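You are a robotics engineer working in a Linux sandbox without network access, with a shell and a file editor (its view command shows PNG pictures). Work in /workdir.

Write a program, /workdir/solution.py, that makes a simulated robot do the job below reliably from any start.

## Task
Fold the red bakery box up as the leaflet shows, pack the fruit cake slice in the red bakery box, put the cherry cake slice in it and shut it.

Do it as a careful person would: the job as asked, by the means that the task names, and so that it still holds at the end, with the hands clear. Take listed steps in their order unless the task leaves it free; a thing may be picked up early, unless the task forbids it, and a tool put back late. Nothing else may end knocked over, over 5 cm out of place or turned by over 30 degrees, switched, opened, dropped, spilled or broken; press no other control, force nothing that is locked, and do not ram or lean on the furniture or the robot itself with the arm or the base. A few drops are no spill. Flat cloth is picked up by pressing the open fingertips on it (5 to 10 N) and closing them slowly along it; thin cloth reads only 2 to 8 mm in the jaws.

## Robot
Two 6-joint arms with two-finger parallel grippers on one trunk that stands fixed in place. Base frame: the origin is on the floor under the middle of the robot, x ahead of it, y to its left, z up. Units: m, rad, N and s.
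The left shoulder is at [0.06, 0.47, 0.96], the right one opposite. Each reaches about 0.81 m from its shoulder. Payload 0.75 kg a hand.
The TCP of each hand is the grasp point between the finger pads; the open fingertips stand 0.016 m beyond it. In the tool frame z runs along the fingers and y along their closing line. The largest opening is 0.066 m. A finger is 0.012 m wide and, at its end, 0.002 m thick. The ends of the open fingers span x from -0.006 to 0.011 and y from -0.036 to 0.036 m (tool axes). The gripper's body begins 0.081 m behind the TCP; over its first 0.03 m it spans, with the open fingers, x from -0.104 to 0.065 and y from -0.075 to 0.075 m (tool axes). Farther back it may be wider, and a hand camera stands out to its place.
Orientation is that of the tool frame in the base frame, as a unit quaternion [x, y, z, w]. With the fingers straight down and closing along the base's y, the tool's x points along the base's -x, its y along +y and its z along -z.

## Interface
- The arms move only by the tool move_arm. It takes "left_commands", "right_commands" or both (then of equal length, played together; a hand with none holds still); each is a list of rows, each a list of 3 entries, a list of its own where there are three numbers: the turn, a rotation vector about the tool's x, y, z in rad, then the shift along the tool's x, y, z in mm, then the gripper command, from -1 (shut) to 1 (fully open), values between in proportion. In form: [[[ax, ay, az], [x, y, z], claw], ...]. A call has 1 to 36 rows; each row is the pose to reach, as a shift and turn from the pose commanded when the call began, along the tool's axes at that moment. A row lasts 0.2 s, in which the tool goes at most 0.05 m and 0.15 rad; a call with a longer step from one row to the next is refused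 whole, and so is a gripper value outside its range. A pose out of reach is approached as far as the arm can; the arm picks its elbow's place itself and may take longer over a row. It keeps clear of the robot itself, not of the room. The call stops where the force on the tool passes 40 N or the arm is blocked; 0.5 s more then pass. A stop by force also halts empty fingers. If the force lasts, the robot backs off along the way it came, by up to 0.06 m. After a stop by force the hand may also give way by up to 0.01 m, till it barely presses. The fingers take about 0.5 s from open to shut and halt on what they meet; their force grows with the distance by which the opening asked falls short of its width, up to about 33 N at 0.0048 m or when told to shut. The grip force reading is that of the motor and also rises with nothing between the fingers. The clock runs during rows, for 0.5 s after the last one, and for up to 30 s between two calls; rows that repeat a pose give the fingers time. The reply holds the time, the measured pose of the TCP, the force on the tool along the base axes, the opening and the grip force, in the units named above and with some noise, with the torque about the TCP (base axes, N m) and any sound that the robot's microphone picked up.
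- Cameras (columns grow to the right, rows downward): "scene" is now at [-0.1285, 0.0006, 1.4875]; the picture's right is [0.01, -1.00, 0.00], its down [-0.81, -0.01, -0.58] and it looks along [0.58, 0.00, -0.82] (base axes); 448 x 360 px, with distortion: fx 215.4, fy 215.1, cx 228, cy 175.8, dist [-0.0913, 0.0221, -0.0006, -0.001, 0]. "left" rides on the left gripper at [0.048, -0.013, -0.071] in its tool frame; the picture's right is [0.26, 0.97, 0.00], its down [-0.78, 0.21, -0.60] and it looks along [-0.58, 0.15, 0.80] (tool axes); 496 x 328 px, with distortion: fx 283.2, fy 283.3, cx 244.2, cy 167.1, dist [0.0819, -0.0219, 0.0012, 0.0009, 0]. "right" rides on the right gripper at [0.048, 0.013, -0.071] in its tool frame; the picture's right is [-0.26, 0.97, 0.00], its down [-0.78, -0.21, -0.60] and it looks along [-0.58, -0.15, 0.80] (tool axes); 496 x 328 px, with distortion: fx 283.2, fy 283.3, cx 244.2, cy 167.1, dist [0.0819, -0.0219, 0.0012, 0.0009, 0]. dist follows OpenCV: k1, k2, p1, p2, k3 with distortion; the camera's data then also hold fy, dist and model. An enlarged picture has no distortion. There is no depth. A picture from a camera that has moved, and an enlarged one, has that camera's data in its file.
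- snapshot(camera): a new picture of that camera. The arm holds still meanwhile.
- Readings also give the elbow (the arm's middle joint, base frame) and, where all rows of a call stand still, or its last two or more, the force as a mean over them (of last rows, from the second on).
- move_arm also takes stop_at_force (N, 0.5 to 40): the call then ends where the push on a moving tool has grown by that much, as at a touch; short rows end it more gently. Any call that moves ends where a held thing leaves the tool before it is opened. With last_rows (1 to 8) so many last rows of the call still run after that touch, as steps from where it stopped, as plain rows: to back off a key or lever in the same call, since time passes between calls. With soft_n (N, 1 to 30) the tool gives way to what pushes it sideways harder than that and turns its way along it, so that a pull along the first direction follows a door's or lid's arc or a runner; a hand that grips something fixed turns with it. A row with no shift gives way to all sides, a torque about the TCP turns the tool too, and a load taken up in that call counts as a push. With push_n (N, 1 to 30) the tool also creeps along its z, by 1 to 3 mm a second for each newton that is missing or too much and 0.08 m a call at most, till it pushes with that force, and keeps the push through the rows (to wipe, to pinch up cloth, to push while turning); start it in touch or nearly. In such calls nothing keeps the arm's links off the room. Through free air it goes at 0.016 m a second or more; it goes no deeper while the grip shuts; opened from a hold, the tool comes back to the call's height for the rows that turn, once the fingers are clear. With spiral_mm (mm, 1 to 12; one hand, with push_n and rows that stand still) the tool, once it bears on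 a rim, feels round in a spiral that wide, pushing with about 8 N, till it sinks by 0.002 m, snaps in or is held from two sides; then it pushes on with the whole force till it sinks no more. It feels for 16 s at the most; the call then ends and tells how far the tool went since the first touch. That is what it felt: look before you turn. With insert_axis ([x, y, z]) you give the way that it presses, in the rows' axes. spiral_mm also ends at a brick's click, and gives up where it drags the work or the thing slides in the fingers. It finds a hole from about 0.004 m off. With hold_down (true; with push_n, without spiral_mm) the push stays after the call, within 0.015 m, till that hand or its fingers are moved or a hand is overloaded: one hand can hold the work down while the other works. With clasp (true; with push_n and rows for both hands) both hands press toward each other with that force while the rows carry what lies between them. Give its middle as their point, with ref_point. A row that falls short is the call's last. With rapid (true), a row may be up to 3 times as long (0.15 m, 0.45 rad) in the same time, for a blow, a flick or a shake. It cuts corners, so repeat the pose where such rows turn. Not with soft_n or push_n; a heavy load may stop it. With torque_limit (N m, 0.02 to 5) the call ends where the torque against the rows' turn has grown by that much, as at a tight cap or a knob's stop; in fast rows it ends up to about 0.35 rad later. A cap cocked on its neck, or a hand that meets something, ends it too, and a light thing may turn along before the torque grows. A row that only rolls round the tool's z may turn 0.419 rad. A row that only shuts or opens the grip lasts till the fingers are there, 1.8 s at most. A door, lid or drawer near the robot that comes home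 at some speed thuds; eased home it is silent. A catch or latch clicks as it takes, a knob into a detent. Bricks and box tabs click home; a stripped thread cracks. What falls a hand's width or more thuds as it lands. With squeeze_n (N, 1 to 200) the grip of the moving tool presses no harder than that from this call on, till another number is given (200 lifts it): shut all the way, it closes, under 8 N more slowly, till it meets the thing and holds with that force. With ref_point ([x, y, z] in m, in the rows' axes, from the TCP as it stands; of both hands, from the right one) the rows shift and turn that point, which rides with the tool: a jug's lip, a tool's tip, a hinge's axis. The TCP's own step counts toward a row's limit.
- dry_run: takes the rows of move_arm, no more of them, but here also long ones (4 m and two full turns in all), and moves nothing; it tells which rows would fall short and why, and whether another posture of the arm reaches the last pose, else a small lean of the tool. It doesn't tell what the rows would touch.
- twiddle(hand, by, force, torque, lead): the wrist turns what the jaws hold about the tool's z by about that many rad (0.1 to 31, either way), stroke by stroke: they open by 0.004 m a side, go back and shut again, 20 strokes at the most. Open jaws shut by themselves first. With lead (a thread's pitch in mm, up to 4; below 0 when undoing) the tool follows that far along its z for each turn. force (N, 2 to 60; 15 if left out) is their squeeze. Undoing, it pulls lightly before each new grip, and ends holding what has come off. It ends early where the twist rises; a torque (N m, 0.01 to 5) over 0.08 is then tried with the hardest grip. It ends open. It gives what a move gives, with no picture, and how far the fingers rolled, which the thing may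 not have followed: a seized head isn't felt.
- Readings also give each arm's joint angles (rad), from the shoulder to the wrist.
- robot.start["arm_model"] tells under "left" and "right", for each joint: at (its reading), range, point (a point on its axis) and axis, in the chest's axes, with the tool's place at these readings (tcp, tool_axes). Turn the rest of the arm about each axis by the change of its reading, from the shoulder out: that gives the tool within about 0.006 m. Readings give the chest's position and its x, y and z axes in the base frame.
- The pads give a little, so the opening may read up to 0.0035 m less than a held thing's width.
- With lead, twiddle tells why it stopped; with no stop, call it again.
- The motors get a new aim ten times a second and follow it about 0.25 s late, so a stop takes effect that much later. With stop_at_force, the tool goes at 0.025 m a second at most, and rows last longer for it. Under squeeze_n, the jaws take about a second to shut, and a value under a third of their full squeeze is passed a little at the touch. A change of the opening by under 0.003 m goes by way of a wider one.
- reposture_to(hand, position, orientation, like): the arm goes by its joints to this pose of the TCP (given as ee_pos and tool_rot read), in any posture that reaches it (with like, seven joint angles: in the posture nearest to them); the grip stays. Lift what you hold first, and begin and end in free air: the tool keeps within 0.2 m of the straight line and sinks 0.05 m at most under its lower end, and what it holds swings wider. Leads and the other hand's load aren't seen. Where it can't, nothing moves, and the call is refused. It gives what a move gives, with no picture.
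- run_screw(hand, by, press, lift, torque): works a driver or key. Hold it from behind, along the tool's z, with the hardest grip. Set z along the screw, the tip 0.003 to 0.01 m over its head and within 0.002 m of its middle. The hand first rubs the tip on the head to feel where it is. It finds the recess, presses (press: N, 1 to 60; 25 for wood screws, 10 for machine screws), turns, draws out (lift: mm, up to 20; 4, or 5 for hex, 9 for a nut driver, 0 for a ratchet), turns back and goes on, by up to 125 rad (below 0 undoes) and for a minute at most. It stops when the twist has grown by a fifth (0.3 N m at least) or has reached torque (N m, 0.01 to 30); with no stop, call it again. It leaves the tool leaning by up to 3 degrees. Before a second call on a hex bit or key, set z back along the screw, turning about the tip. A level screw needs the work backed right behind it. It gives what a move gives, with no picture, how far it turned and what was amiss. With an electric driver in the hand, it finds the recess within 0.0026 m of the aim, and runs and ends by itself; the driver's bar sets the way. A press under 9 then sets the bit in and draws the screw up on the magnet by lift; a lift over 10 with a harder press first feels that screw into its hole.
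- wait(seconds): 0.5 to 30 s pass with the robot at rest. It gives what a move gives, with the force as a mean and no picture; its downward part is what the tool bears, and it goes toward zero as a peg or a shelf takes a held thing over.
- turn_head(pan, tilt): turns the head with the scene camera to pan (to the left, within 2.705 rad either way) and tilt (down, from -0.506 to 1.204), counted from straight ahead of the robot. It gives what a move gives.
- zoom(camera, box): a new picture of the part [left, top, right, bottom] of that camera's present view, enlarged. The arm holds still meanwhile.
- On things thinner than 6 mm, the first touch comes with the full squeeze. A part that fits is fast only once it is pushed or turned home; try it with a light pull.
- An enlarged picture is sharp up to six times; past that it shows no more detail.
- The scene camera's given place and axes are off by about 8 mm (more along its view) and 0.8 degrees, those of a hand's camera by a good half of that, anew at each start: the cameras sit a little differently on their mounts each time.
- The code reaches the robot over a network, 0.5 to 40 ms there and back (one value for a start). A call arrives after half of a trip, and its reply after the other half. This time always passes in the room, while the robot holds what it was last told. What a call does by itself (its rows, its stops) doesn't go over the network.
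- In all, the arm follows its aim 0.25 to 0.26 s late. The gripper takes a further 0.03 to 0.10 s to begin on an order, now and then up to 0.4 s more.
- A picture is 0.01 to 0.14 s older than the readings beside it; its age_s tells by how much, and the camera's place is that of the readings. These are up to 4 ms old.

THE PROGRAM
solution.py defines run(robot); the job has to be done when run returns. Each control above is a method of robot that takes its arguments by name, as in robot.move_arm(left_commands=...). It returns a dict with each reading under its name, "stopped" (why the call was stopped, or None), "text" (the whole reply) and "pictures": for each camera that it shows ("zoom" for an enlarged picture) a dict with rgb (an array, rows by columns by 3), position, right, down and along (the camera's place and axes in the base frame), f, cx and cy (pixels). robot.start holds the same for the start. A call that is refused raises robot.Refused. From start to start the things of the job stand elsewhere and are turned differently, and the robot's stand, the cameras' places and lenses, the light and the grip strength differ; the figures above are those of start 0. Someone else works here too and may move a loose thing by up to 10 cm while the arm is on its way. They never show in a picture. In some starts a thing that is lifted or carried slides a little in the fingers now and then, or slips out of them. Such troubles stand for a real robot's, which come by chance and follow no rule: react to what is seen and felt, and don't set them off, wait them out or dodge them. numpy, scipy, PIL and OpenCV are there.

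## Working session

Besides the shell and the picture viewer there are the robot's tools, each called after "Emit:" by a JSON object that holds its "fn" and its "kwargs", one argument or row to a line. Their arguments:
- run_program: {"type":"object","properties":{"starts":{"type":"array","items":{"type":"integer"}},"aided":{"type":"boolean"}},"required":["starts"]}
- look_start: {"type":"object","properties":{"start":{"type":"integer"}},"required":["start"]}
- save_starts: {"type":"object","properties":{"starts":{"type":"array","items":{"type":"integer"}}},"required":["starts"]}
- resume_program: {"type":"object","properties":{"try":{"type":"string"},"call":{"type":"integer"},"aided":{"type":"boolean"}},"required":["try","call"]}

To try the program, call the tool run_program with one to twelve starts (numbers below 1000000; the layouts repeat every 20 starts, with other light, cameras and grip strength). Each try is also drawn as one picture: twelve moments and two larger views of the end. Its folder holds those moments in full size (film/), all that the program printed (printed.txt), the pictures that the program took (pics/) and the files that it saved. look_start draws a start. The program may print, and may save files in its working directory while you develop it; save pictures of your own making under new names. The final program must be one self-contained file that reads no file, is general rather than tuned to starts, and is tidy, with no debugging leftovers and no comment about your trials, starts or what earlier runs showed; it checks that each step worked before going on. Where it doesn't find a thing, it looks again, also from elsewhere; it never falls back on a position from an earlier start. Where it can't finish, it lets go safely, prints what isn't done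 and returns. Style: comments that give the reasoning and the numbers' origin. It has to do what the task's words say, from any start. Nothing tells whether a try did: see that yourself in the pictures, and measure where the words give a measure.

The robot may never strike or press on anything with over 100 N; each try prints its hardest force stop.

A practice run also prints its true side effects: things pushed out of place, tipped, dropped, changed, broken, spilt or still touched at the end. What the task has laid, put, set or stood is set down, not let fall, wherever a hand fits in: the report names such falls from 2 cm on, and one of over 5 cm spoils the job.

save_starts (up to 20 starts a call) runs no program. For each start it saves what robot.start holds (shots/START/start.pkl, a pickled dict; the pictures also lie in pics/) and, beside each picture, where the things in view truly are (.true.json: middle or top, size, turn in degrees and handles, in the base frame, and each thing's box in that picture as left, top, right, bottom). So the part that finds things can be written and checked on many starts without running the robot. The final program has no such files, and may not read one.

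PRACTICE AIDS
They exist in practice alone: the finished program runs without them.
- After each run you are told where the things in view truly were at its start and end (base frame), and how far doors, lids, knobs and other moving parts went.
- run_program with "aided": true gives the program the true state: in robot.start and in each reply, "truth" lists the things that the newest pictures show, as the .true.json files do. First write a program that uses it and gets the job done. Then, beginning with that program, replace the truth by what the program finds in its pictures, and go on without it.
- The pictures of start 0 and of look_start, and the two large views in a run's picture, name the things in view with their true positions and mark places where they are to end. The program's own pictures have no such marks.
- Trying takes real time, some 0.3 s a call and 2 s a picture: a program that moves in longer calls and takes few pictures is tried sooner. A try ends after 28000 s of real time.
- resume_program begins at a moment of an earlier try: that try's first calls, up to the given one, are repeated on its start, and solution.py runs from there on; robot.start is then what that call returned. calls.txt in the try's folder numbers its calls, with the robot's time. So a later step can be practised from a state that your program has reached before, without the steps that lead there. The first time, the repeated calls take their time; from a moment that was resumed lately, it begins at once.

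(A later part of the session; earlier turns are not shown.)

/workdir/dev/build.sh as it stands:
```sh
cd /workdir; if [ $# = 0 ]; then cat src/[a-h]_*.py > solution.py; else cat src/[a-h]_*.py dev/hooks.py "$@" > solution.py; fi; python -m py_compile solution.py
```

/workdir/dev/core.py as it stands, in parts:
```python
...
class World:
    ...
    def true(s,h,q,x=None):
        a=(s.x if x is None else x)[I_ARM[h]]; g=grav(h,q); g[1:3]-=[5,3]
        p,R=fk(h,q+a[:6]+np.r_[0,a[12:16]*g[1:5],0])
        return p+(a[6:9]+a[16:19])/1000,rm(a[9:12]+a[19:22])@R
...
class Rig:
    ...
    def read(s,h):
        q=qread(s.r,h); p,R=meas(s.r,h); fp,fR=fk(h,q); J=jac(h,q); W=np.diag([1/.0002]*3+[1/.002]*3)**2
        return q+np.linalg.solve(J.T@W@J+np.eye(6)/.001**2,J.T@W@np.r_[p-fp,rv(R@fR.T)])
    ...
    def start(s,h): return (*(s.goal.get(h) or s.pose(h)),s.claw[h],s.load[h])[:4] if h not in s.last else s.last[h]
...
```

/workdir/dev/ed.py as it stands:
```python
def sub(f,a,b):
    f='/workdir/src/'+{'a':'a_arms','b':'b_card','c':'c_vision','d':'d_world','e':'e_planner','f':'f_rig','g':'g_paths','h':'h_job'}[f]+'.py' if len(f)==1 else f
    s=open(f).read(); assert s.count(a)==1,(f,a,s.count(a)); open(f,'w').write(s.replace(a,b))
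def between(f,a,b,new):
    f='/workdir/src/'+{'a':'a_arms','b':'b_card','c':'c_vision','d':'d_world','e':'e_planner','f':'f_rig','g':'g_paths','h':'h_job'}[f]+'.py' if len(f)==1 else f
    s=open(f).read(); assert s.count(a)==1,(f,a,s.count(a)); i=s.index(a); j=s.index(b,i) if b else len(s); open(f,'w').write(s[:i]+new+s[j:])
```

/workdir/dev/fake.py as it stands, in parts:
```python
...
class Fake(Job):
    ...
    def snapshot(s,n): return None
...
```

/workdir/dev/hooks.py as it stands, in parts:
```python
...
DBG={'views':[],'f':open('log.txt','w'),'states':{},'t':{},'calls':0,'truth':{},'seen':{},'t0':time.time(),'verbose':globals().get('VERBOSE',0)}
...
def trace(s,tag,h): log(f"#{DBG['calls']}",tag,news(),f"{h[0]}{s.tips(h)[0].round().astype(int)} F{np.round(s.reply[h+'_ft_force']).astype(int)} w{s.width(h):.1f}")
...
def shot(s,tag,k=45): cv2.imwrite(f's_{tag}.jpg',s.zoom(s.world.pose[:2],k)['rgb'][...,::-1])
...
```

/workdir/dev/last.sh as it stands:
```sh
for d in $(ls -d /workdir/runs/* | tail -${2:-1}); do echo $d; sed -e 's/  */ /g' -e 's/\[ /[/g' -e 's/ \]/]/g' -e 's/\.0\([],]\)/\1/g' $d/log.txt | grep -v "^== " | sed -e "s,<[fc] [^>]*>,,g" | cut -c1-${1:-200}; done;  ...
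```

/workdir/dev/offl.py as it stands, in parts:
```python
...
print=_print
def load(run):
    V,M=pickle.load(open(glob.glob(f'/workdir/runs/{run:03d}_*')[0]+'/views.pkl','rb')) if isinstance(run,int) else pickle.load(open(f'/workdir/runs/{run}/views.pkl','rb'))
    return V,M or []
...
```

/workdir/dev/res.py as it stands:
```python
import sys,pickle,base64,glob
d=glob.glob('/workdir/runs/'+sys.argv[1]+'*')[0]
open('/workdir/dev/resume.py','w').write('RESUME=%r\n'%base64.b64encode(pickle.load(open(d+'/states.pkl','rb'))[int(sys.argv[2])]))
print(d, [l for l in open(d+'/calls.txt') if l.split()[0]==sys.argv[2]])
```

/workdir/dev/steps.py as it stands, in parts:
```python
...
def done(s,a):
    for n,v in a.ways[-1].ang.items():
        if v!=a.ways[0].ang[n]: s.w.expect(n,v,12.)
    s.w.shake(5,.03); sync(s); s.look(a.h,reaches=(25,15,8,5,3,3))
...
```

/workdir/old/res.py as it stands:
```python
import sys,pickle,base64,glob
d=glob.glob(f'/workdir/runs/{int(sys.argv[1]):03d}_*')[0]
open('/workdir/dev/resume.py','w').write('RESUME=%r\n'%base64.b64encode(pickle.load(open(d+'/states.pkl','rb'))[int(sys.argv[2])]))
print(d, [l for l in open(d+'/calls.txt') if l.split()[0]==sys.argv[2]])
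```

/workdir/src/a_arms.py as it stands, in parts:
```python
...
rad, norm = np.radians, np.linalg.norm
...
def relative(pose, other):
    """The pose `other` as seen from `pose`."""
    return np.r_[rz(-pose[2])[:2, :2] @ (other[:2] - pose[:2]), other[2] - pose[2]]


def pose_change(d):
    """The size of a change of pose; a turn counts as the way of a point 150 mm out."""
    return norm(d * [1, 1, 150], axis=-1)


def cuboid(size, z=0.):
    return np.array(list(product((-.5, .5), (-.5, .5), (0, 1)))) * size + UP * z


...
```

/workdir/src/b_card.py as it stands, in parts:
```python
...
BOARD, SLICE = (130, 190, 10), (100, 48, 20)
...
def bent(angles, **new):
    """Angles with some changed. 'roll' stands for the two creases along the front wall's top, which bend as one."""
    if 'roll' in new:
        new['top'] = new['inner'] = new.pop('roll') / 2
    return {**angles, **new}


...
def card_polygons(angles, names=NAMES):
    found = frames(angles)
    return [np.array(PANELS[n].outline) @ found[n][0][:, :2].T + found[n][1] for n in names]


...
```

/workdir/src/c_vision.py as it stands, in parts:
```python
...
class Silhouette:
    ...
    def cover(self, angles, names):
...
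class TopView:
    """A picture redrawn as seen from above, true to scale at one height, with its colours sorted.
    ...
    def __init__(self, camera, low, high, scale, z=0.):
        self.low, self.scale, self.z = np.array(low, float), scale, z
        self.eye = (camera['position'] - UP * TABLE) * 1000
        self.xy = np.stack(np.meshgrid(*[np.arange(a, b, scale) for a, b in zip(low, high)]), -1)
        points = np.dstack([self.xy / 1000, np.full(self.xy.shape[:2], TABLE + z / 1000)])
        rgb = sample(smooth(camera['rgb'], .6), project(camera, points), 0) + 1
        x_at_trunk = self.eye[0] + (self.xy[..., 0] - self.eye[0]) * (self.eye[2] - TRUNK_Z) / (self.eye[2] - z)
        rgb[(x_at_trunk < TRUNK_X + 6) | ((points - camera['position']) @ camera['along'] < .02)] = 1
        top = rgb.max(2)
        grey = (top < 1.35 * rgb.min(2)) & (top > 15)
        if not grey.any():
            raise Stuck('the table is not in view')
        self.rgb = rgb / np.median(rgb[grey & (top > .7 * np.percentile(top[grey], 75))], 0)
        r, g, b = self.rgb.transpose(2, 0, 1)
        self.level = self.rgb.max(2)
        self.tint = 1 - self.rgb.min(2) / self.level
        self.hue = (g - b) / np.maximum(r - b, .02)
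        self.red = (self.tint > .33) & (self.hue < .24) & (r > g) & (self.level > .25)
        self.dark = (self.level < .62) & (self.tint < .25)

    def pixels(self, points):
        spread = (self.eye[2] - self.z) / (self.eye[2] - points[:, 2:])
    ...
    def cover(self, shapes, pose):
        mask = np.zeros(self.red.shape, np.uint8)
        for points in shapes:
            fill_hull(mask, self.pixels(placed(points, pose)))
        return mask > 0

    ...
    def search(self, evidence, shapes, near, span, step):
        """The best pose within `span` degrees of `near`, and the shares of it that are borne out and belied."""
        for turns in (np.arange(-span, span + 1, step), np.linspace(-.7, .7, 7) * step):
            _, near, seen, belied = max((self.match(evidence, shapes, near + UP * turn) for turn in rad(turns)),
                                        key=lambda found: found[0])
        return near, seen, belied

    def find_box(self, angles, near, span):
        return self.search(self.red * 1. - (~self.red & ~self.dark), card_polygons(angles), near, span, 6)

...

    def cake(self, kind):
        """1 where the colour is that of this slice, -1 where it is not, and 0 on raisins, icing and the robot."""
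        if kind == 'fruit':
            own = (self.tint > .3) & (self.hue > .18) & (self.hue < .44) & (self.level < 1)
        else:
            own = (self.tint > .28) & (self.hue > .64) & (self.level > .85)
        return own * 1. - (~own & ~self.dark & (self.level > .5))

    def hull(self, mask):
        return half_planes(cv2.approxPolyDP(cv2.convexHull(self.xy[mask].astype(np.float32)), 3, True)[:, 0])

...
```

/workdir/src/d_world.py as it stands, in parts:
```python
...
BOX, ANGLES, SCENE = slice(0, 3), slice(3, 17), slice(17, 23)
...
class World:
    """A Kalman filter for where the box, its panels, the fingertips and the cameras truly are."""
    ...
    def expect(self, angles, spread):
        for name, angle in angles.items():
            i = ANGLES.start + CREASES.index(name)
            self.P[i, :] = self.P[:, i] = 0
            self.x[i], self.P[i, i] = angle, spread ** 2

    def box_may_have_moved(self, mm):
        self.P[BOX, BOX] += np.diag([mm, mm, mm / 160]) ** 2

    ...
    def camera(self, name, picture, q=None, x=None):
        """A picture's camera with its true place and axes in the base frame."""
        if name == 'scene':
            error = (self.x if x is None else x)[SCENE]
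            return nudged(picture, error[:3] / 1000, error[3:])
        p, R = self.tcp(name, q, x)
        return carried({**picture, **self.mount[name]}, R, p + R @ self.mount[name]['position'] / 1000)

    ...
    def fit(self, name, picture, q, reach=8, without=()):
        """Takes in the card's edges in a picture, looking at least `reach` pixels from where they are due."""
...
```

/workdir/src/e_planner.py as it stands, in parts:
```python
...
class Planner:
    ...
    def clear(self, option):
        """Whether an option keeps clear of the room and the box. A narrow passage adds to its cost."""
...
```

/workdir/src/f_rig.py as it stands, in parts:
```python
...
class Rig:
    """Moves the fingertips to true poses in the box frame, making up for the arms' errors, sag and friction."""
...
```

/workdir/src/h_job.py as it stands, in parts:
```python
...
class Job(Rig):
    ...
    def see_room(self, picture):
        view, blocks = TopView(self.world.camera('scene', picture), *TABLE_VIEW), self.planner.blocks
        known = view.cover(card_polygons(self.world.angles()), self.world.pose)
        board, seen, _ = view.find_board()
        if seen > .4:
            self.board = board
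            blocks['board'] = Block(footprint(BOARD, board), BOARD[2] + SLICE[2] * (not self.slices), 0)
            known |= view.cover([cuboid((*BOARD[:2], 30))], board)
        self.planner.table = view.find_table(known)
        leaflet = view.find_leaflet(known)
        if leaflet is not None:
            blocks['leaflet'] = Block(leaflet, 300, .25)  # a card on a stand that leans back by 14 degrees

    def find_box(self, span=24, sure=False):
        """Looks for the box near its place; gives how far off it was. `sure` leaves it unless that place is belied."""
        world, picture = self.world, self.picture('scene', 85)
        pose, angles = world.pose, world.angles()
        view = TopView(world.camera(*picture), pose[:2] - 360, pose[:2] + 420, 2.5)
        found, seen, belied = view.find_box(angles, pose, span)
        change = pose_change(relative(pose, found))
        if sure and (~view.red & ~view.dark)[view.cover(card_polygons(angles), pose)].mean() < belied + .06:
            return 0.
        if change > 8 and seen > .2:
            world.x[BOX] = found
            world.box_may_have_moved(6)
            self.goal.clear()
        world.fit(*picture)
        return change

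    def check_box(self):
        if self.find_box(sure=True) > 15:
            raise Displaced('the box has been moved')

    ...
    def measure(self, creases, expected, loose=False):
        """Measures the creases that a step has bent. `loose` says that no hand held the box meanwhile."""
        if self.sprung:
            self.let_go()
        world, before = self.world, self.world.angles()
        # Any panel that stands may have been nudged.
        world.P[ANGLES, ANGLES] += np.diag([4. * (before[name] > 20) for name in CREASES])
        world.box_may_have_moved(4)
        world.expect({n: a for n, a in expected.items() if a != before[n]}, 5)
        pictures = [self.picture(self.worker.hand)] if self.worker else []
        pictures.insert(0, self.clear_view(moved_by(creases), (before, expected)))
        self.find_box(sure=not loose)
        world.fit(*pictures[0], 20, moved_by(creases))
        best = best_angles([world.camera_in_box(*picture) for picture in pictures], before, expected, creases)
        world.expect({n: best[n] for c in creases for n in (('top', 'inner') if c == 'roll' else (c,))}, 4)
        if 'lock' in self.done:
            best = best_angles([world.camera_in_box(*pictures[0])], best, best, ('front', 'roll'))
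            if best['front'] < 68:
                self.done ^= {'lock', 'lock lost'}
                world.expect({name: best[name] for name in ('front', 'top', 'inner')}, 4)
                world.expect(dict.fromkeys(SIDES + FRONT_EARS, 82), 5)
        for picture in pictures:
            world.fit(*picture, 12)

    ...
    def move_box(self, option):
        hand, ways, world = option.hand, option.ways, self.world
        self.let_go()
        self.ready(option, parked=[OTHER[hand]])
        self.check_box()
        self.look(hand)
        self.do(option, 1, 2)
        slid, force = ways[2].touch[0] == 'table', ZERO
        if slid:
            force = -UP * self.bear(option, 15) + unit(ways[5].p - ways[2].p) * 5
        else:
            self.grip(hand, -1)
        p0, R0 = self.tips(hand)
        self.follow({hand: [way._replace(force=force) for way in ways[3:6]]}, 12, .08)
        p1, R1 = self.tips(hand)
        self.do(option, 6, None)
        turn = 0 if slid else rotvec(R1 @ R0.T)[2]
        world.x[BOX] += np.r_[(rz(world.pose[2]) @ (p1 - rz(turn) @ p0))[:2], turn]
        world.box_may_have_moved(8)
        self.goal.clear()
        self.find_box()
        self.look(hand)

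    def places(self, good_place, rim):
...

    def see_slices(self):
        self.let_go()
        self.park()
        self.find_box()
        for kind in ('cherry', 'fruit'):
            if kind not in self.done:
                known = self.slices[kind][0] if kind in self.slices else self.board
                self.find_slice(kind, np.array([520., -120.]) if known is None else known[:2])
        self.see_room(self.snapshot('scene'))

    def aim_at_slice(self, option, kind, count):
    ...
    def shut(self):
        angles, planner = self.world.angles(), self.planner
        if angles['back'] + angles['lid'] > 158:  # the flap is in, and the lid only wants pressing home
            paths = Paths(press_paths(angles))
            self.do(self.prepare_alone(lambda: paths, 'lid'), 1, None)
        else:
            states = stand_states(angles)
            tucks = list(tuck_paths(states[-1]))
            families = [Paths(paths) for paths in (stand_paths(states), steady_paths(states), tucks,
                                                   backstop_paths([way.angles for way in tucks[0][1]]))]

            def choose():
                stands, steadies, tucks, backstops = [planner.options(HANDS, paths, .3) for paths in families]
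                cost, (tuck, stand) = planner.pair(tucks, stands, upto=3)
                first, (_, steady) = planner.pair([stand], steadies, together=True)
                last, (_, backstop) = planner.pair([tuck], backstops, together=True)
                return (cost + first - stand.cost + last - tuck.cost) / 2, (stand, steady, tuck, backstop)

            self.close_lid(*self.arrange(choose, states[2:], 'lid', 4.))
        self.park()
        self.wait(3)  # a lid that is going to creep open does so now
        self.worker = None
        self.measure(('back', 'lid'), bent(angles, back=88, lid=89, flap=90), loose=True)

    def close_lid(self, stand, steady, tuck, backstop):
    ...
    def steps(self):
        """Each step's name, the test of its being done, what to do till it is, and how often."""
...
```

View /workdir/pics/m.png

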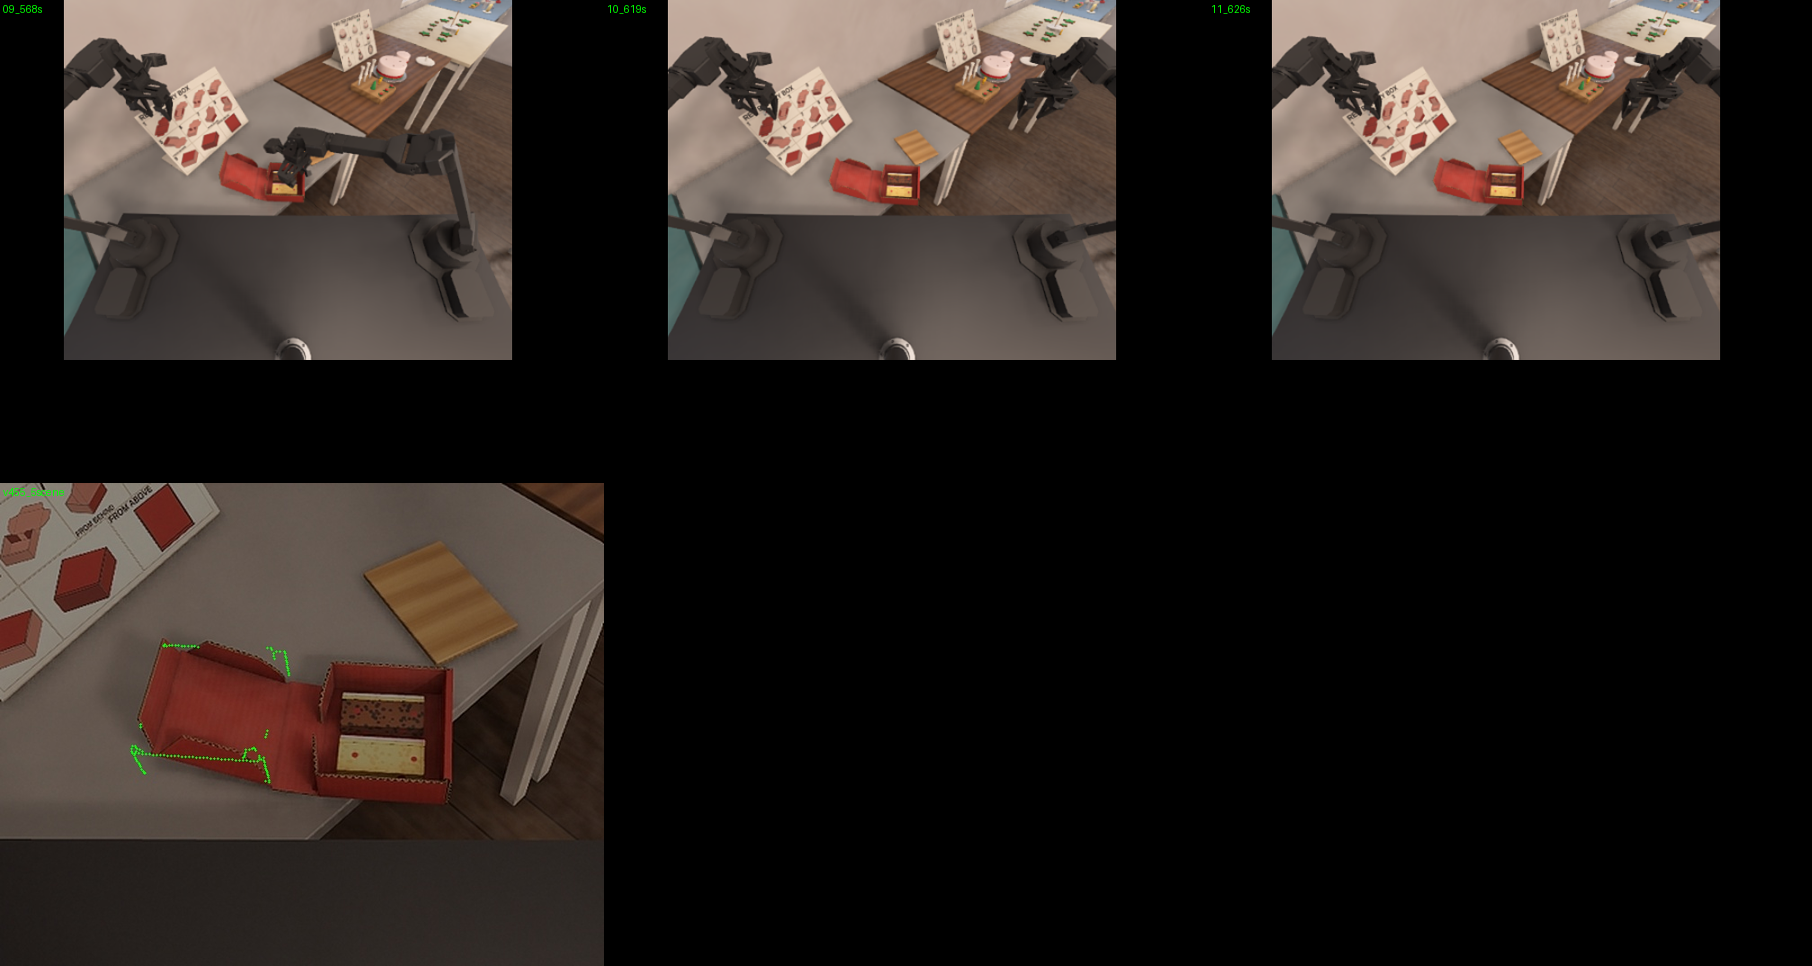

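```bash
cd /workdir; grep -n "^def best_angles" -A42 src/*.py | cut -d- -f3- | cut -c1-125; grep -n "def expect" -A12 src/d_world.py | cut -d- -f2-
```

```text
src/c_vision.py:189:def best_angles(cameras, before, expected, creases):
    """The angles of these creases that fit the pictures best."""
    silhouettes = [Silhouette(camera, expected, creases) for camera in cameras]
    # Where the pictures don't tell, a bias keeps an angle at what was expected; a stronger one if it was left alone.
    bias = {c: 3 if abs(angle_of(before, c) - angle_of(expected, c)) > 3 else 15 for c in creases}

    def merit(angles):
        return (sum(silhouette.score(angles) for silhouette in silhouettes)
                - sum(bias[c] * abs(angle_of(angles, c) - angle_of(expected, c)) for c in creases))

    best = expected
    # Creases in a row can make up for each other, so neighbours are searched together: widely, then finely.
    groups = list(zip(creases, creases[1:])) or [creases]
    for wide, group in product((True, False), groups):
        ticks = [np.arange(0, ANGLE_RANGE.get(c, 96) + 1, 8) if wide else angle_of(best, c) + np.arange(-6, 7, 2)
                 for c in group]
        best = max([best] + [bent(best, **dict(zip(group, values))) for values in product(*ticks)], key=merit)
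    return best


class TopView:
    """A picture redrawn as seen from above, true to scale at one height, with its colours sorted.

    Columns run along the base's x and rows along its y. Colours are taken relative to the grey table, which
    removes exposure and colour cast. `hue` is about 0.06 on the card, 0.33 on the fruit cake, 0.54 on the board
    and 0.8 on the cherry cake."""

    def __init__(self, camera, low, high, scale, z=0.):
        self.low, self.scale, self.z = np.array(low, float), scale, z
        self.eye = (camera['position'] - UP * TABLE) * 1000
        self.xy = np.stack(np.meshgrid(*[np.arange(a, b, scale) for a, b in zip(low, high)]), -1)
        points = np.dstack([self.xy / 1000, np.full(self.xy.shape[:2], TABLE + z / 1000)])
        rgb = sample(smooth(camera['rgb'], .6), project(camera, points), 0) + 1
        x_at_trunk = self.eye[0] + (self.xy[..., 0] - self.eye[0]) * (self.eye[2] - TRUNK_Z) / (self.eye[2] - z)
        rgb[(x_at_trunk < TRUNK_X + 6) | ((points - camera['position']) @ camera['along'] < .02)] = 1
        top = rgb.max(2)
        grey = (top < 1.35 * rgb.min(2)) & (top > 15)
        if not grey.any():
            raise Stuck('the table is not in view')
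        self.rgb = rgb / np.median(rgb[grey & (top > .7 * np.percentile(top[grey], 75))], 0)
        r, g, b = self.rgb.transpose(2, 0, 1)
        self.level = self.rgb.max(2)
        self.tint = 1 - self.rgb.min(2) / self.level
29:    def expect(self, angles, spread):
        for name, angle in angles.items():
            i = ANGLES.start + CREASES.index(name)
            self.P[i, :] = self.P[:, i] = 0
            self.x[i], self.P[i, i] = angle, spread ** 2

    def box_may_have_moved(self, mm):
        self.P[BOX, BOX] += np.diag([mm, mm, mm / 160]) ** 2

    def arm_moved(self, hand, way):
        i, kept = np.arange(ARM[hand].stop - 6, ARM[hand].stop), np.exp(-way / 1.5)
        self.x[i] *= kept
        self.P[i, :] *= kept
```

```bash
cd /workdir; cat > /tmp/e.py <<'EOF'
exec(open('/workdir/dev/ed.py').read())
between('c','    def cake(self','    def hull(self','''    def cake(self, kind):
        """Above 0 where the colour is that of this slice, -1 where it is not, 0 on raisins, icing and the robot."""
        _, g, b = self.rgb.transpose(2, 0, 1)
        if kind == 'fruit':
            own = 1. * ((self.tint > .3) & (self.hue > .18) & (self.hue < .44) & (self.level < 1))
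        else:  # in a bright picture the board's light grain turns as yellow as the cake, but stays darker
            own = ((g - b > .15) & (self.hue > .64) & (self.level > .85)) * np.where(g > 1.12, 1, .3)
        return own - ((own == 0) & ~self.dark & (self.level > .5) & ((self.tint > .15) | (self.level < 1.1)))

''')
sub('c','''        self.dark = (self.level < .62) & (self.tint < .25)
''','''        self.dark = (self.level < .62) & (self.tint < .25)
        self.card = self.red * 1. - (~self.red & ~self.dark)  # the robot may hide card, so it counts neither way
''')
sub('c','self.search(self.red * 1. - (~self.red & ~self.dark), card_polygons','self.search(self.card, card_polygons')
between('h','    def find_box(self','    def check_box(','''    def find_box(self, span=24, sure=False, or_else=None):
        """Looks for the box near its place, and gives how far off it was.

        `sure` keeps that place unless the picture belies it. `or_else` is another state that the box may be in."""
        world, picture = self.world, self.picture('scene', 85)
        pose, angles = world.pose, world.angles()
        view = TopView(world.camera(*picture), pose[:2] - 360, pose[:2] + 420, 2.5)
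        here, other = [view.card[view.cover(card_polygons(state), pose)] for state in (angles, or_else or angles)]
        if other.sum() > 1.2 * here.sum() + 100:
            world.expect({name: angle for name, angle in or_else.items() if angle != angles[name]}, 8)
            here = other
        found, seen, belied = view.find_box(world.angles(), pose, span)
        change = pose_change(relative(pose, found))
        if sure and (here < 0).mean() < belied + .06:
            return 0.
        if change > 8 and seen > .2:
            world.x[BOX] = found
            world.box_may_have_moved(6)
            self.goal.clear()
        world.fit(*picture)
        return change

''')
sub('h','self.find_box(sure=not loose)','self.find_box(sure=not loose, or_else=before)')
sub('h','''        self.worker = None
        self.measure(('back', 'lid'), bent(angles, back=88''','''        self.worker = None
        self.world.expect({name: angles[name] for name in ('back', 'lid', 'flap')}, 5)
        self.measure(('back', 'lid', 'flap'), bent(angles, back=88''')
sub('h','''        self.find_box()
        for kind in ('cherry', 'fruit'):''','''        self.find_box()
        self.see_room(self.snapshot('scene'))
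        for kind in ('cherry', 'fruit'):''')
sub('h','''known[:2])
        self.see_room(self.snapshot('scene'))
''','''known[:2])
''')
sub('h',"BOARD[2] + SLICE[2] * (not self.slices), 0)","BOARD[2] + SLICE[2] * ('packing' not in self.done), 0)")
sub('h','''    def see_slices(self):
''','''    def see_slices(self):
        self.done.add('packing')  # from now on each slice is an obstacle of its own
''')
EOF
python /tmp/e.py; cat > /tmp/t2.py <<'EOF'
exec(open('/workdir/dev/offl.py').read())
import json
def rd(run,n):
    f=glob.glob(f'/workdir/runs/{run}/pics/{n}_*.png')[0]; j=json.load(open(f[:-3]+'json')); c={k:(np.array(v) if isinstance(v,list) else v) for k,v in j.items()}; c['rgb']=cv2.imread(f)[...,::-1].copy(); return c
for run,n,near,k in (('092_start4',453,(426,-335),'cherry'),('092_start4',453,(426,-335),'fruit'),('092_start7',566,(490,-125),'cherry'),('092_start7',567,(395,30),'fruit')):
    st=pickle.load(open(f'/workdir/runs/{run}/states.pkl','rb')); d=pickle.loads(st[max(st)]); w=World(); w.__dict__.update(d['w'])
    c=rd(run,n); near=np.array(near,float); cam=w.camera('scene',c); v=TopView(cam,near-160,near+160,2.5,25)
    p,a,b=v.search(v.cake(k),[cuboid(SLICE,10)],np.r_[near,0],90,10); print(run,k,p*[1,1,57.3],round(a,2),round(b,2))
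for s in range(20):
    c=pickle.load(open(f'/workdir/shots/{s}/start.pkl','rb'))['pictures']['scene']
    T={t['name']:t for t in (lambda j: j if isinstance(j,list) else j.get('things',j))(json.load(open(glob.glob(f'/workdir/shots/{s}/pics/*scene*.true.json')[0])))}
    o=[]
    for k in ('cherry','fruit'):
        near=np.array(T[k+' cake slice']['centre'][:2])*1000; v=TopView(c,near-140,near+180,2.5,25); p,a,b=v.search(v.cake(k),[cuboid(SLICE,10)],np.r_[near,0],90,10); o+=[f'{norm(p[:2]-near):.0f} {a:.2f} {b:.2f}']
    print(s,*o,sep=' | ',end=';  ')
EOF
python /tmp/t2.py; cat > dev/e1.py <<'EOF'
LIMIT=1500
TRIES=1
_follow=Rig.follow
def follow(s,ways,*a,**k):
    if not DBG['verbose']: return _follow(s,ways,*a,**k)
    v=DBG['verbose']
    for step in zip(*ways.values()):
        DBG['verbose']=0; _follow(s,{h:[w] for h,w in zip(ways,step)},*a,**k); DBG['verbose']=v; s.snapshot('scene'); shot(s,DBG['calls'],60)
        for h,w in zip(ways,step): trace(s,f'to{w.p.round().astype(int)}',h)
Rig.follow=follow
def test(s): steps(s,verbose=('shutting',))
EOF
python dev/res.py 092_start0 423; sh dev/build.sh dev/resume.py dev/e1.py; python -c "import solution"
```

```text
092_start4 cherry [ 471.3 -355.1   60. ] 0.8 0.14
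092_start4 fruit [ 390.8 -314.9   65.3] 0.7 0.22
092_start7 cherry [ 477.4 -132.6  -55.3] 0.8 0.14
092_start7 fruit [390.   37.6 -97. ] 0.5 0.28
0 | 6 0.74 0.26 | 13 0.62 0.38;  1 | 33 0.89 0.09 | 27 0.68 0.24;  2 | 8 0.46 0.42 | 8 0.60 0.40;  3 | 21 0.75 0.25 | 16 0.66 0.34;  4 | 15 0.82 0.18 | 7 0.61 0.39;  5 | 30 0.80 0.20 | 29 0.58 0.31;  6 | 13 0.40 0.42 | 4 0.60 0.40;  7 | 25 0.67 0.23 | 23 0.63 0.36;  8 | 8 0.63 0.37 | 14 0.63 0.37;  9 | 10 0.74 0.26 | 6 0.66 0.26;  10 | 3 0.78 0.22 | 4 0.56 0.44;  11 | 20 0.86 0.14 | 16 0.68 0.30;  12 | 9 0.77 0.23 | 10 0.58 0.42;  13 | 17 0.81 0.19 | 17 0.64 0.35;  14 | 32 0.67 0.33 | 29 0.62 0.35;  15 | 34 0.83 0.16 | 30 0.64 0.32;  16 | 22 0.80 0.20 | 20 0.62 0.36;  17 | 3 0.62 0.38 | 7 0.65 0.33;  18 | 10 0.69 0.31 | 11 0.60 0.40;  19 | 29 0.77 0.23 | 25 0.65 0.35;  /workdir/runs/092_start0 ['423 567.5 s snapshot\n']
```

```bash
cd /workdir; cat dev/e1.py; wc -l src/*.py; tail -3 solution.py | cut -c1-150
```

```text
LIMIT=1500
TRIES=1
_follow=Rig.follow
def follow(s,ways,*a,**k):
    if not DBG['verbose']: return _follow(s,ways,*a,**k)
    v=DBG['verbose']
    for step in zip(*ways.values()):
        DBG['verbose']=0; _follow(s,{h:[w] for h,w in zip(ways,step)},*a,**k); DBG['verbose']=v; s.snapshot('scene'); shot(s,DBG['calls'],60)
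        for h,w in zip(ways,step): trace(s,f'to{w.p.round().astype(int)}',h)
Rig.follow=follow
def test(s): steps(s,verbose=('shutting',))
   252 src/a_arms.py
   165 src/b_card.py
   343 src/c_vision.py
   147 src/d_world.py
   210 src/e_planner.py
   216 src/f_rig.py
   407 src/g_paths.py
   729 src/h_job.py
  2469 total
        for h,w in zip(ways,step): trace(s,f'to{w.p.round().astype(int)}',h)
Rig.follow=follow
def test(s): steps(s,verbose=('shutting',))
```

Emit:
{"fn": "resume_program", "kwargs": {
  "try": "runs/092_start0",
  "call": 423,
  "aided": true
}}

```text
start 0: the program ran to its end; ended at 623 s after 95 calls; force stops 0; side effects: none; picture: runs/093_start0/film.png
truly, at the start (base frame, m): red bakery box middle [0.351, 0.151, 0.741], turned 32.0 degrees; fruit cake slice middle [0.536, -0.107, 0.76], turned -56.0 degrees; red bakery box inside top [0.35, 0.153, 0.743], turned 32.0 degrees; cherry cake slice middle [0.613, -0.061, 0.76], turned -63.0 degrees; red bakery box back wall middle [0.298, 0.236, 0.741], turned to -0.0 degrees (shut 90.0, open 0.0); red bakery box left side middle [0.264, 0.097, 0.741], turned to -0.0 degrees (shut 90.0, open 0.0); red bakery box left back ear middle [0.212, 0.182, 0.741], turned to 0.0 degrees (shut 90.0, open 0.0); red bakery box front wall middle [0.404, 0.067, 0.741], turned to -0.0 degrees (shut 90.0, open 0.0); red bakery box right side middle [0.438, 0.205, 0.741], turned to -0.0 degrees (shut 90.0, open 0.0); red bakery box right back ear middle [0.385, 0.29, 0.741], turned to 0.0 degrees (shut 90.0, open 0.0); red bakery box left front ear middle [0.317, 0.013, 0.741], turned to -0.0 degrees (shut 90.0, open 0.0); red bakery box wall top middle [0.419, 0.042, 0.741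], turned to -0.0 degrees (shut 90.0, open 0.0); red bakery box lid middle [0.248, 0.316, 0.741], turned to 0.0 degrees (shut 90.0, open 0.0); red bakery box right front ear middle [0.49, 0.12, 0.741], turned to -0.0 degrees (shut 90.0, open 0.0); red bakery box inner wall middle [0.434, 0.018, 0.741], turned to 0.0 degrees (shut 90.0, open 0.0); red bakery box right lid wing middle [0.324, 0.367, 0.741], turned to 0.0 degrees (shut 90.0, open 0.0)
truly, at the end (base frame, m): red bakery box middle [0.345, -0.011, 0.741], turned -4.0 degrees; fruit cake slice middle [0.378, -0.008, 0.753], turned -94.0 degrees; red bakery box inside top [0.345, -0.01, 0.743], turned -4.0 degrees; cherry cake slice middle [0.316, -0.006, 0.753], turned -94.0 degrees; red bakery box lid flap middle [0.365, 0.242, 0.828], turned to 55.4 degrees (shut 90.0, open 0.0); red bakery box leaflet middle [0.633, 0.433, 0.873], turned -33.0 degrees; red bakery box left lid wing middle [0.29, 0.176, 0.797], turned to 98.8 degrees (shut 90.0, open 0.0); red bakery box right lid wing middle [0.428, 0.165, 0.797], turned to 99.8 degrees (shut 90.0, open 0.0); red bakery box lid middle [0.36, 0.175, 0.779], turned to 15.0 degrees (shut 90.0, open 0.0); red bakery box wall top middle [0.34, -0.082, 0.793], turned to 77.1 degrees (shut 90.0, open 0.0)
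truly, parts that move: red bakery box back wall turns from 90 (shut) to 0 (open) degrees: -0 at the start, -0.6 to 90.5 on the way, 9.4 at the end; red bakery box left side turns from 90 (shut) to 0 (open) degrees: -0 at the start, -0 to 135.5 on the way, 88.6 at the end; red bakery box left back ear turns from 90 (shut) to 0 (open) degrees: 0 at the start, -2.2 to 137.5 on the way, 79.6 at the end; red bakery box front wall turns from 90 (shut) to 0 (open) degrees: -0 at the start, -0.1 to 90.5 on the way, 89.6 at the end; red bakery box right side turns from 90 (shut) to 0 (open) degrees: -0 at the start, -0 to 139.4 on the way, 88.6 at the end; red bakery box right back ear turns from 90 (shut) to 0 (open) degrees: 0 at the start, -9.8 to 141.9 on the way, 82 at the end; red bakery box left front ear turns from 90 (shut) to 0 (open) degrees: -0 at the start, -2.2 to 136.9 on the way, 89.9 at the end; red bakery box wall top turns from 90 (shut) to 0 (open) degrees: -0 at the start, -0.1 to 98 on the way, 77.1 at the end
```

```bash
cd /workdir; sh dev/last.sh 170; ls runs/093_start0 | head -80
```

```text
/workdir/runs/093_start0
#423 plan l1.2/g16/az-135t48[30,234,129] r0.7/g14/az180t10[0,-71,33] r1.0/g16/az90t26[-25,27,193] l0.6/g15/az-90t25[0,121,78] 1s
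#430 to[0 -71 33] sideR=88 sideL=88 feR=90 feL=90 beR=82 beL=80 front=90 top=77 inner=102 back=22 lid=15 wingR=100 wingL=99 flap=55 <r 358 32 z1 -2 t0>   r[0 -72 34] F[3 
#431 grip r[0 -72 32] F[-2 -4 6] w8.4
#434 to[0 -71 33] r[0 -72 32] F[-9 -12 7] w8.4
#437 to[30 250 130] l[32 251 131] F[16 -2 -4] w0.0
#440 to[30 234 129] l[30 235 128] F[-14 3 2] w0.0
#443 to[30 141 193] l[30 142 192] F[-9 4 -4] w0.0
#446 to[30 95 202] l[31 96 202] F[-15 9 -1] w0.0
#449 to[30 51 200] l[29 53 199] F[-16 11 -1] w0.0
#452 to[30 13 189] l[28 15 189] F[-17 13 -2] w0.0
#455 to[0 -68 35] r[0 -69 35] F[12 16 -6] w39.9
#458 to[0 -70 55] r[0 -70 55] F[12 11 -8] w43.9
#461 to[0 -108 100] r[0 -109 100] F[10 10 -6] w43.9
#465 to[-25 27 207] r[-27 28 206] F[1 2 4] w32.0
#468 to[-25 27 193] r[-26 28 191] F[0 2 5] w32.0
#471 to[48 32 212] l[47 31 211] F[-21 13 -3] w0.0
#475 to[0 99 28] back=7 flap=82 <r 351 9 z1 -4 t0>   l[1 100 28] F[-6 7 5] w0.0
#478 to[-25 -6 172] flap=78 <r 346 -9 z1 -4 t0>   r[-26 -6 171] F[10 17 0] w32.0
#478 to[0 84 28] l[0 83 29] F[-10 8 4] w0.0
#481 to[-25 -29 140] r[-28 -29 139] F[9 15 -3] w32.0
#481 to[0 82 28] l[0 82 28] F[-10 10 3] w0.0
#484 to[-25 -37 115] r[-28 -35 115] F[1 2 5] w32.0
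#484 to[0 82 28] l[0 81 28] F[-8 8 3] w0.0
#487 to[-25 -40 96] r[-28 -37 96] F[0 2 4] w32.0
#487 to[0 82 28] l[0 81 28] F[-7 9 4] w0.0
#490 to[-25 -44 82] r[-28 -41 83] F[1 2 6] w32.0
#490 to[0 82 28] l[1 81 29] F[-7 8 4] w0.0
#493 to[-25 -46 68]  r[-27 -45 69] F[0 2 4] w32.0
#493 to[0 84 28] l[1 85 28] F[6 -6 -3] w0.0
#496 to[-25 -55 72] r[-25 -57 71] F[8 12 -4] w32.0
#496 to[0 84 28] l[1 86 28] F[6 -5 -3] w0.0
#499 to[-25 -55 108] flap=72 r[-25 -56 108] F[1 0 -9] w32.0
#499 to[0 84 28] l[1 86 27] F[4 -4 -2] w0.0
#502 to[-25 -42 107] r[-27 -42 106] F[-7 -13 1] w0.2
#502 to[0 84 28] l[0 86 27] F[5 -5 -2] w0.0
#505 to[-25 -42 83] r[-27 -42 83] F[2 2 5] w0.2
#505 to[0 84 28] l[0 86 27] F[4 -3 -3] w0.0
#508 to[-25 -42 55] r[-28 -46 49] F[1 1 4] w0.2
#508 to[0 82 28] l[0 85 27] F[-8 10 5] w0.0
#511 to[-25 -42 55] r[-28 -46 48] F[2 2 5] w0.2
#511 to[0 82 28] l[0 84 27] F[-8 8 6] w0.0
#514 to[-25 -42 110] back=9 flap=55 r[-26 -41 110] F[0 0 -8] w0.2
#514 to[0 105 88] l[-1 107 89] F[11 -9 -6] w0.0
#518 t623 measured back 12(9) lid 12(15) flap 57(55) [346. -6. -4.] 
STUCK it did not take
END 500 622.8 {'move_arm': (33, 34), 'zoom': (31, 11), 'snapshot': (30, 13), 'wait': (1, 1)} 
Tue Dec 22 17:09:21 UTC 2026
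calls.txt
film
film.png
log.txt
pics
printed.txt
s_429.jpg
s_433.jpg
s_436.jpg
s_439.jpg
s_442.jpg
s_445.jpg
s_448.jpg
s_451.jpg
s_454.jpg
s_457.jpg
s_460.jpg
s_464.jpg
s_467.jpg
s_470.jpg
s_474.jpg
s_477.jpg
s_480.jpg
s_483.jpg
s_486.jpg
s_489.jpg
s_492.jpg
s_495.jpg
s_498.jpg
s_501.jpg
s_504.jpg
s_507.jpg
s_510.jpg
s_513.jpg
solution.py
states.pkl
v426_1left.jpg
v427_2right.jpg
v518_3scene.jpg
v518_4scene.jpg
v518_5scene.jpg
views.pkl
```

```bash
cd /workdir; grep -n "def \|^class \|^[A-Z_]* = " src/h_job.py src/g_paths.py | cut -c1-150
```

```text
src/h_job.py:4:GOOD_PLACE = {'sideR': (395, 125, 25), 'sideL': (405, 100, 18), 'front': (380, 100, 4), 'lid': (370, 80, 0),
src/h_job.py:6:TABLE_VIEW = ((200, -520), (860, 640), 4.)  # all of the table that an arm could reach, and the scale to draw it at
src/h_job.py:9:class Job(Rig):
src/h_job.py:11:    def __init__(self, robot):
src/h_job.py:20:    def begin(self):
src/h_job.py:58:    def park(self):
src/h_job.py:61:    def see_room(self, picture):
src/h_job.py:74:    def find_box(self, span=24, sure=False, or_else=None):
src/h_job.py:96:    def check_box(self):
src/h_job.py:100:    def clear_view(self, panels, states):
src/h_job.py:113:    def measure(self, creases, expected, loose=False):
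src/h_job.py:137:    def in_box(self, pose):
src/h_job.py:140:    def find_slice(self, kind, near):
src/h_job.py:164:    def ground(self, pose):
src/h_job.py:171:    def bear(self, option, press):
src/h_job.py:183:    def feel(self, hand, way, z):
src/h_job.py:192:    def let_go(self):
src/h_job.py:199:    def move_box(self, option):
src/h_job.py:222:    def places(self, good_place, rim):
src/h_job.py:235:    def arrange(self, choose, states, good_place, good=3.):
src/h_job.py:239:        def rate(pose):
src/h_job.py:274:    def prepare(self, paths, good_place, press=15., spots=FLOOR_SPOTS, walls=None, good=3., upto=None):
src/h_job.py:285:        def choose():
src/h_job.py:316:    def prepare_alone(self, make_paths, good_place, good=3.):
src/h_job.py:318:        def choose():
src/h_job.py:330:    def pry(self, name):
src/h_job.py:366:    def wedge(self, name, paths, good_place):
src/h_job.py:376:    def raise_side(self, name):
src/h_job.py:385:    def fold_ear(self, name):
src/h_job.py:397:    def raise_front(self):
src/h_job.py:419:    def lock_front(self):
src/h_job.py:452:    def raise_back(self):
src/h_job.py:465:    def lean_lid(self):
src/h_job.py:474:    def fold_wing(self, name):
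src/h_job.py:491:    def fold_flap(self):
src/h_job.py:506:    def packed(self, kind):
src/h_job.py:514:    def see_slices(self):
src/h_job.py:525:    def aim_at_slice(self, option, kind, count):
src/h_job.py:536:    def draw_nearer(self, kind):
src/h_job.py:557:    def pack(self, kind):
src/h_job.py:570:    def carry(self, kind, option):
src/h_job.py:587:    def shut(self):
src/h_job.py:598:            def choose():
src/h_job.py:612:    def close_lid(self, stand, steady, tuck, backstop):
src/h_job.py:637:    def steps(self):
src/h_job.py:639:        def over(**least):
src/h_job.py:642:        def noted(name):
src/h_job.py:645:        def shut():
src/h_job.py:667:    def clear_hands(self):
src/h_job.py:685:    def recover(self):
src/h_job.py:701:    def work(self, name, finished, action, tries):
src/h_job.py:718:def run(robot):
src/g_paths.py:6:def upright_tool(flip, lean=0., slant=0.):
src/g_paths.py:11:def touching(angles, name, x, y, R):
src/g_paths.py:19:def pushing(angles, name, xy, R, off=0., away=0., touch=()):
src/g_paths.py:25:def standing_walls(angles):
src/g_paths.py:29:def wall_grips(angles, walls):
src/g_paths.py:43:FLOOR_SPOTS = [(.2 * (abs(x) + abs(y)) / 36, (x, y)) for x, y in product((0, -36, 36), repeat=2)]
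src/g_paths.py:46:def hold_paths(spots, states, walls=()):
src/g_paths.py:56:def move_paths(angles, goal):
src/g_paths.py:60:    def along(way, t):
src/g_paths.py:67:def survey_paths(angles, spot):
src/g_paths.py:77:FREE_EDGE = {'sideR': ((127.8, 0), (-1, 0, 0)), 'sideL': ((-127.8, 0), (1, 0, 0)), 'inner': ((0, -181.2), (0, 1, 0))}
src/g_paths.py:80:def edge_height(angles, name):
src/g_paths.py:84:def edge_tool(d, lean, slant, flip):
src/g_paths.py:90:def pry_paths(angles, name):
src/g_paths.py:98:        def way(lean, slack, up=0., push=0.):
src/g_paths.py:109:def wedges(angles, name):
src/g_paths.py:118:        def way(state, depth=12, width=50, push=0., back=0., up=0.):
src/g_paths.py:132:def side_paths(angles, name):
src/g_paths.py:141:def lift_paths(angles):
src/g_paths.py:149:def front_paths(angles):
src/g_paths.py:156:        def press(share, last=0., beyond=7., width=14., push=8.):
src/g_paths.py:177:def ear_paths(angles, name):
src/g_paths.py:190:def roll_paths(angles):
src/g_paths.py:195:        def way(front, roll, lean, width=None, back=0., up=0., push=0., gap=0.):
src/g_paths.py:209:def tip_paths(angles):
src/g_paths.py:221:def lean_paths(angles):
src/g_paths.py:226:        def way(state, *clear):
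src/g_paths.py:234:def pinch_paths(name, xy, states, slants, width):
src/g_paths.py:239:        def way(state, claw, away=0.):
src/g_paths.py:248:def twist_paths(angles, wing):
src/g_paths.py:258:def clamp_paths(angles, wing):
src/g_paths.py:262:        def way(state, tilt=0., width=None, off=0., away=0.):
src/g_paths.py:271:        def at(angle):
src/g_paths.py:280:def flap_paths(angles):
src/g_paths.py:296:def grasps(angles, kind, pose, z):
src/g_paths.py:306:def pack_paths(angles, kind, pose, z):
src/g_paths.py:320:def drag_paths(angles, kind, pose, z, away, distance):
src/g_paths.py:325:        def way(share, up=0., push=0.):
src/g_paths.py:336:def stand_states(angles):
src/g_paths.py:343:def stand_paths(states):
src/g_paths.py:350:def steady_paths(states):
src/g_paths.py:361:TUCK = ((86, 36, 75, 1), (88, 48, 88, 3), (88, 58, 100, 4), (88, 66, 108, 4), (88, 72, 106, 3), (88, 78, 104, 2))
src/g_paths.py:364:def press_ways(angles, x, R):
src/g_paths.py:371:def press_paths(angles):
src/g_paths.py:376:def tuck_paths(angles):
src/g_paths.py:383:        def way(state, push=0., up=0., off=0.):
src/g_paths.py:393:def backstop_paths(states):
src/g_paths.py:399:        def way(state, off=0., up=0., push=0.):
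```

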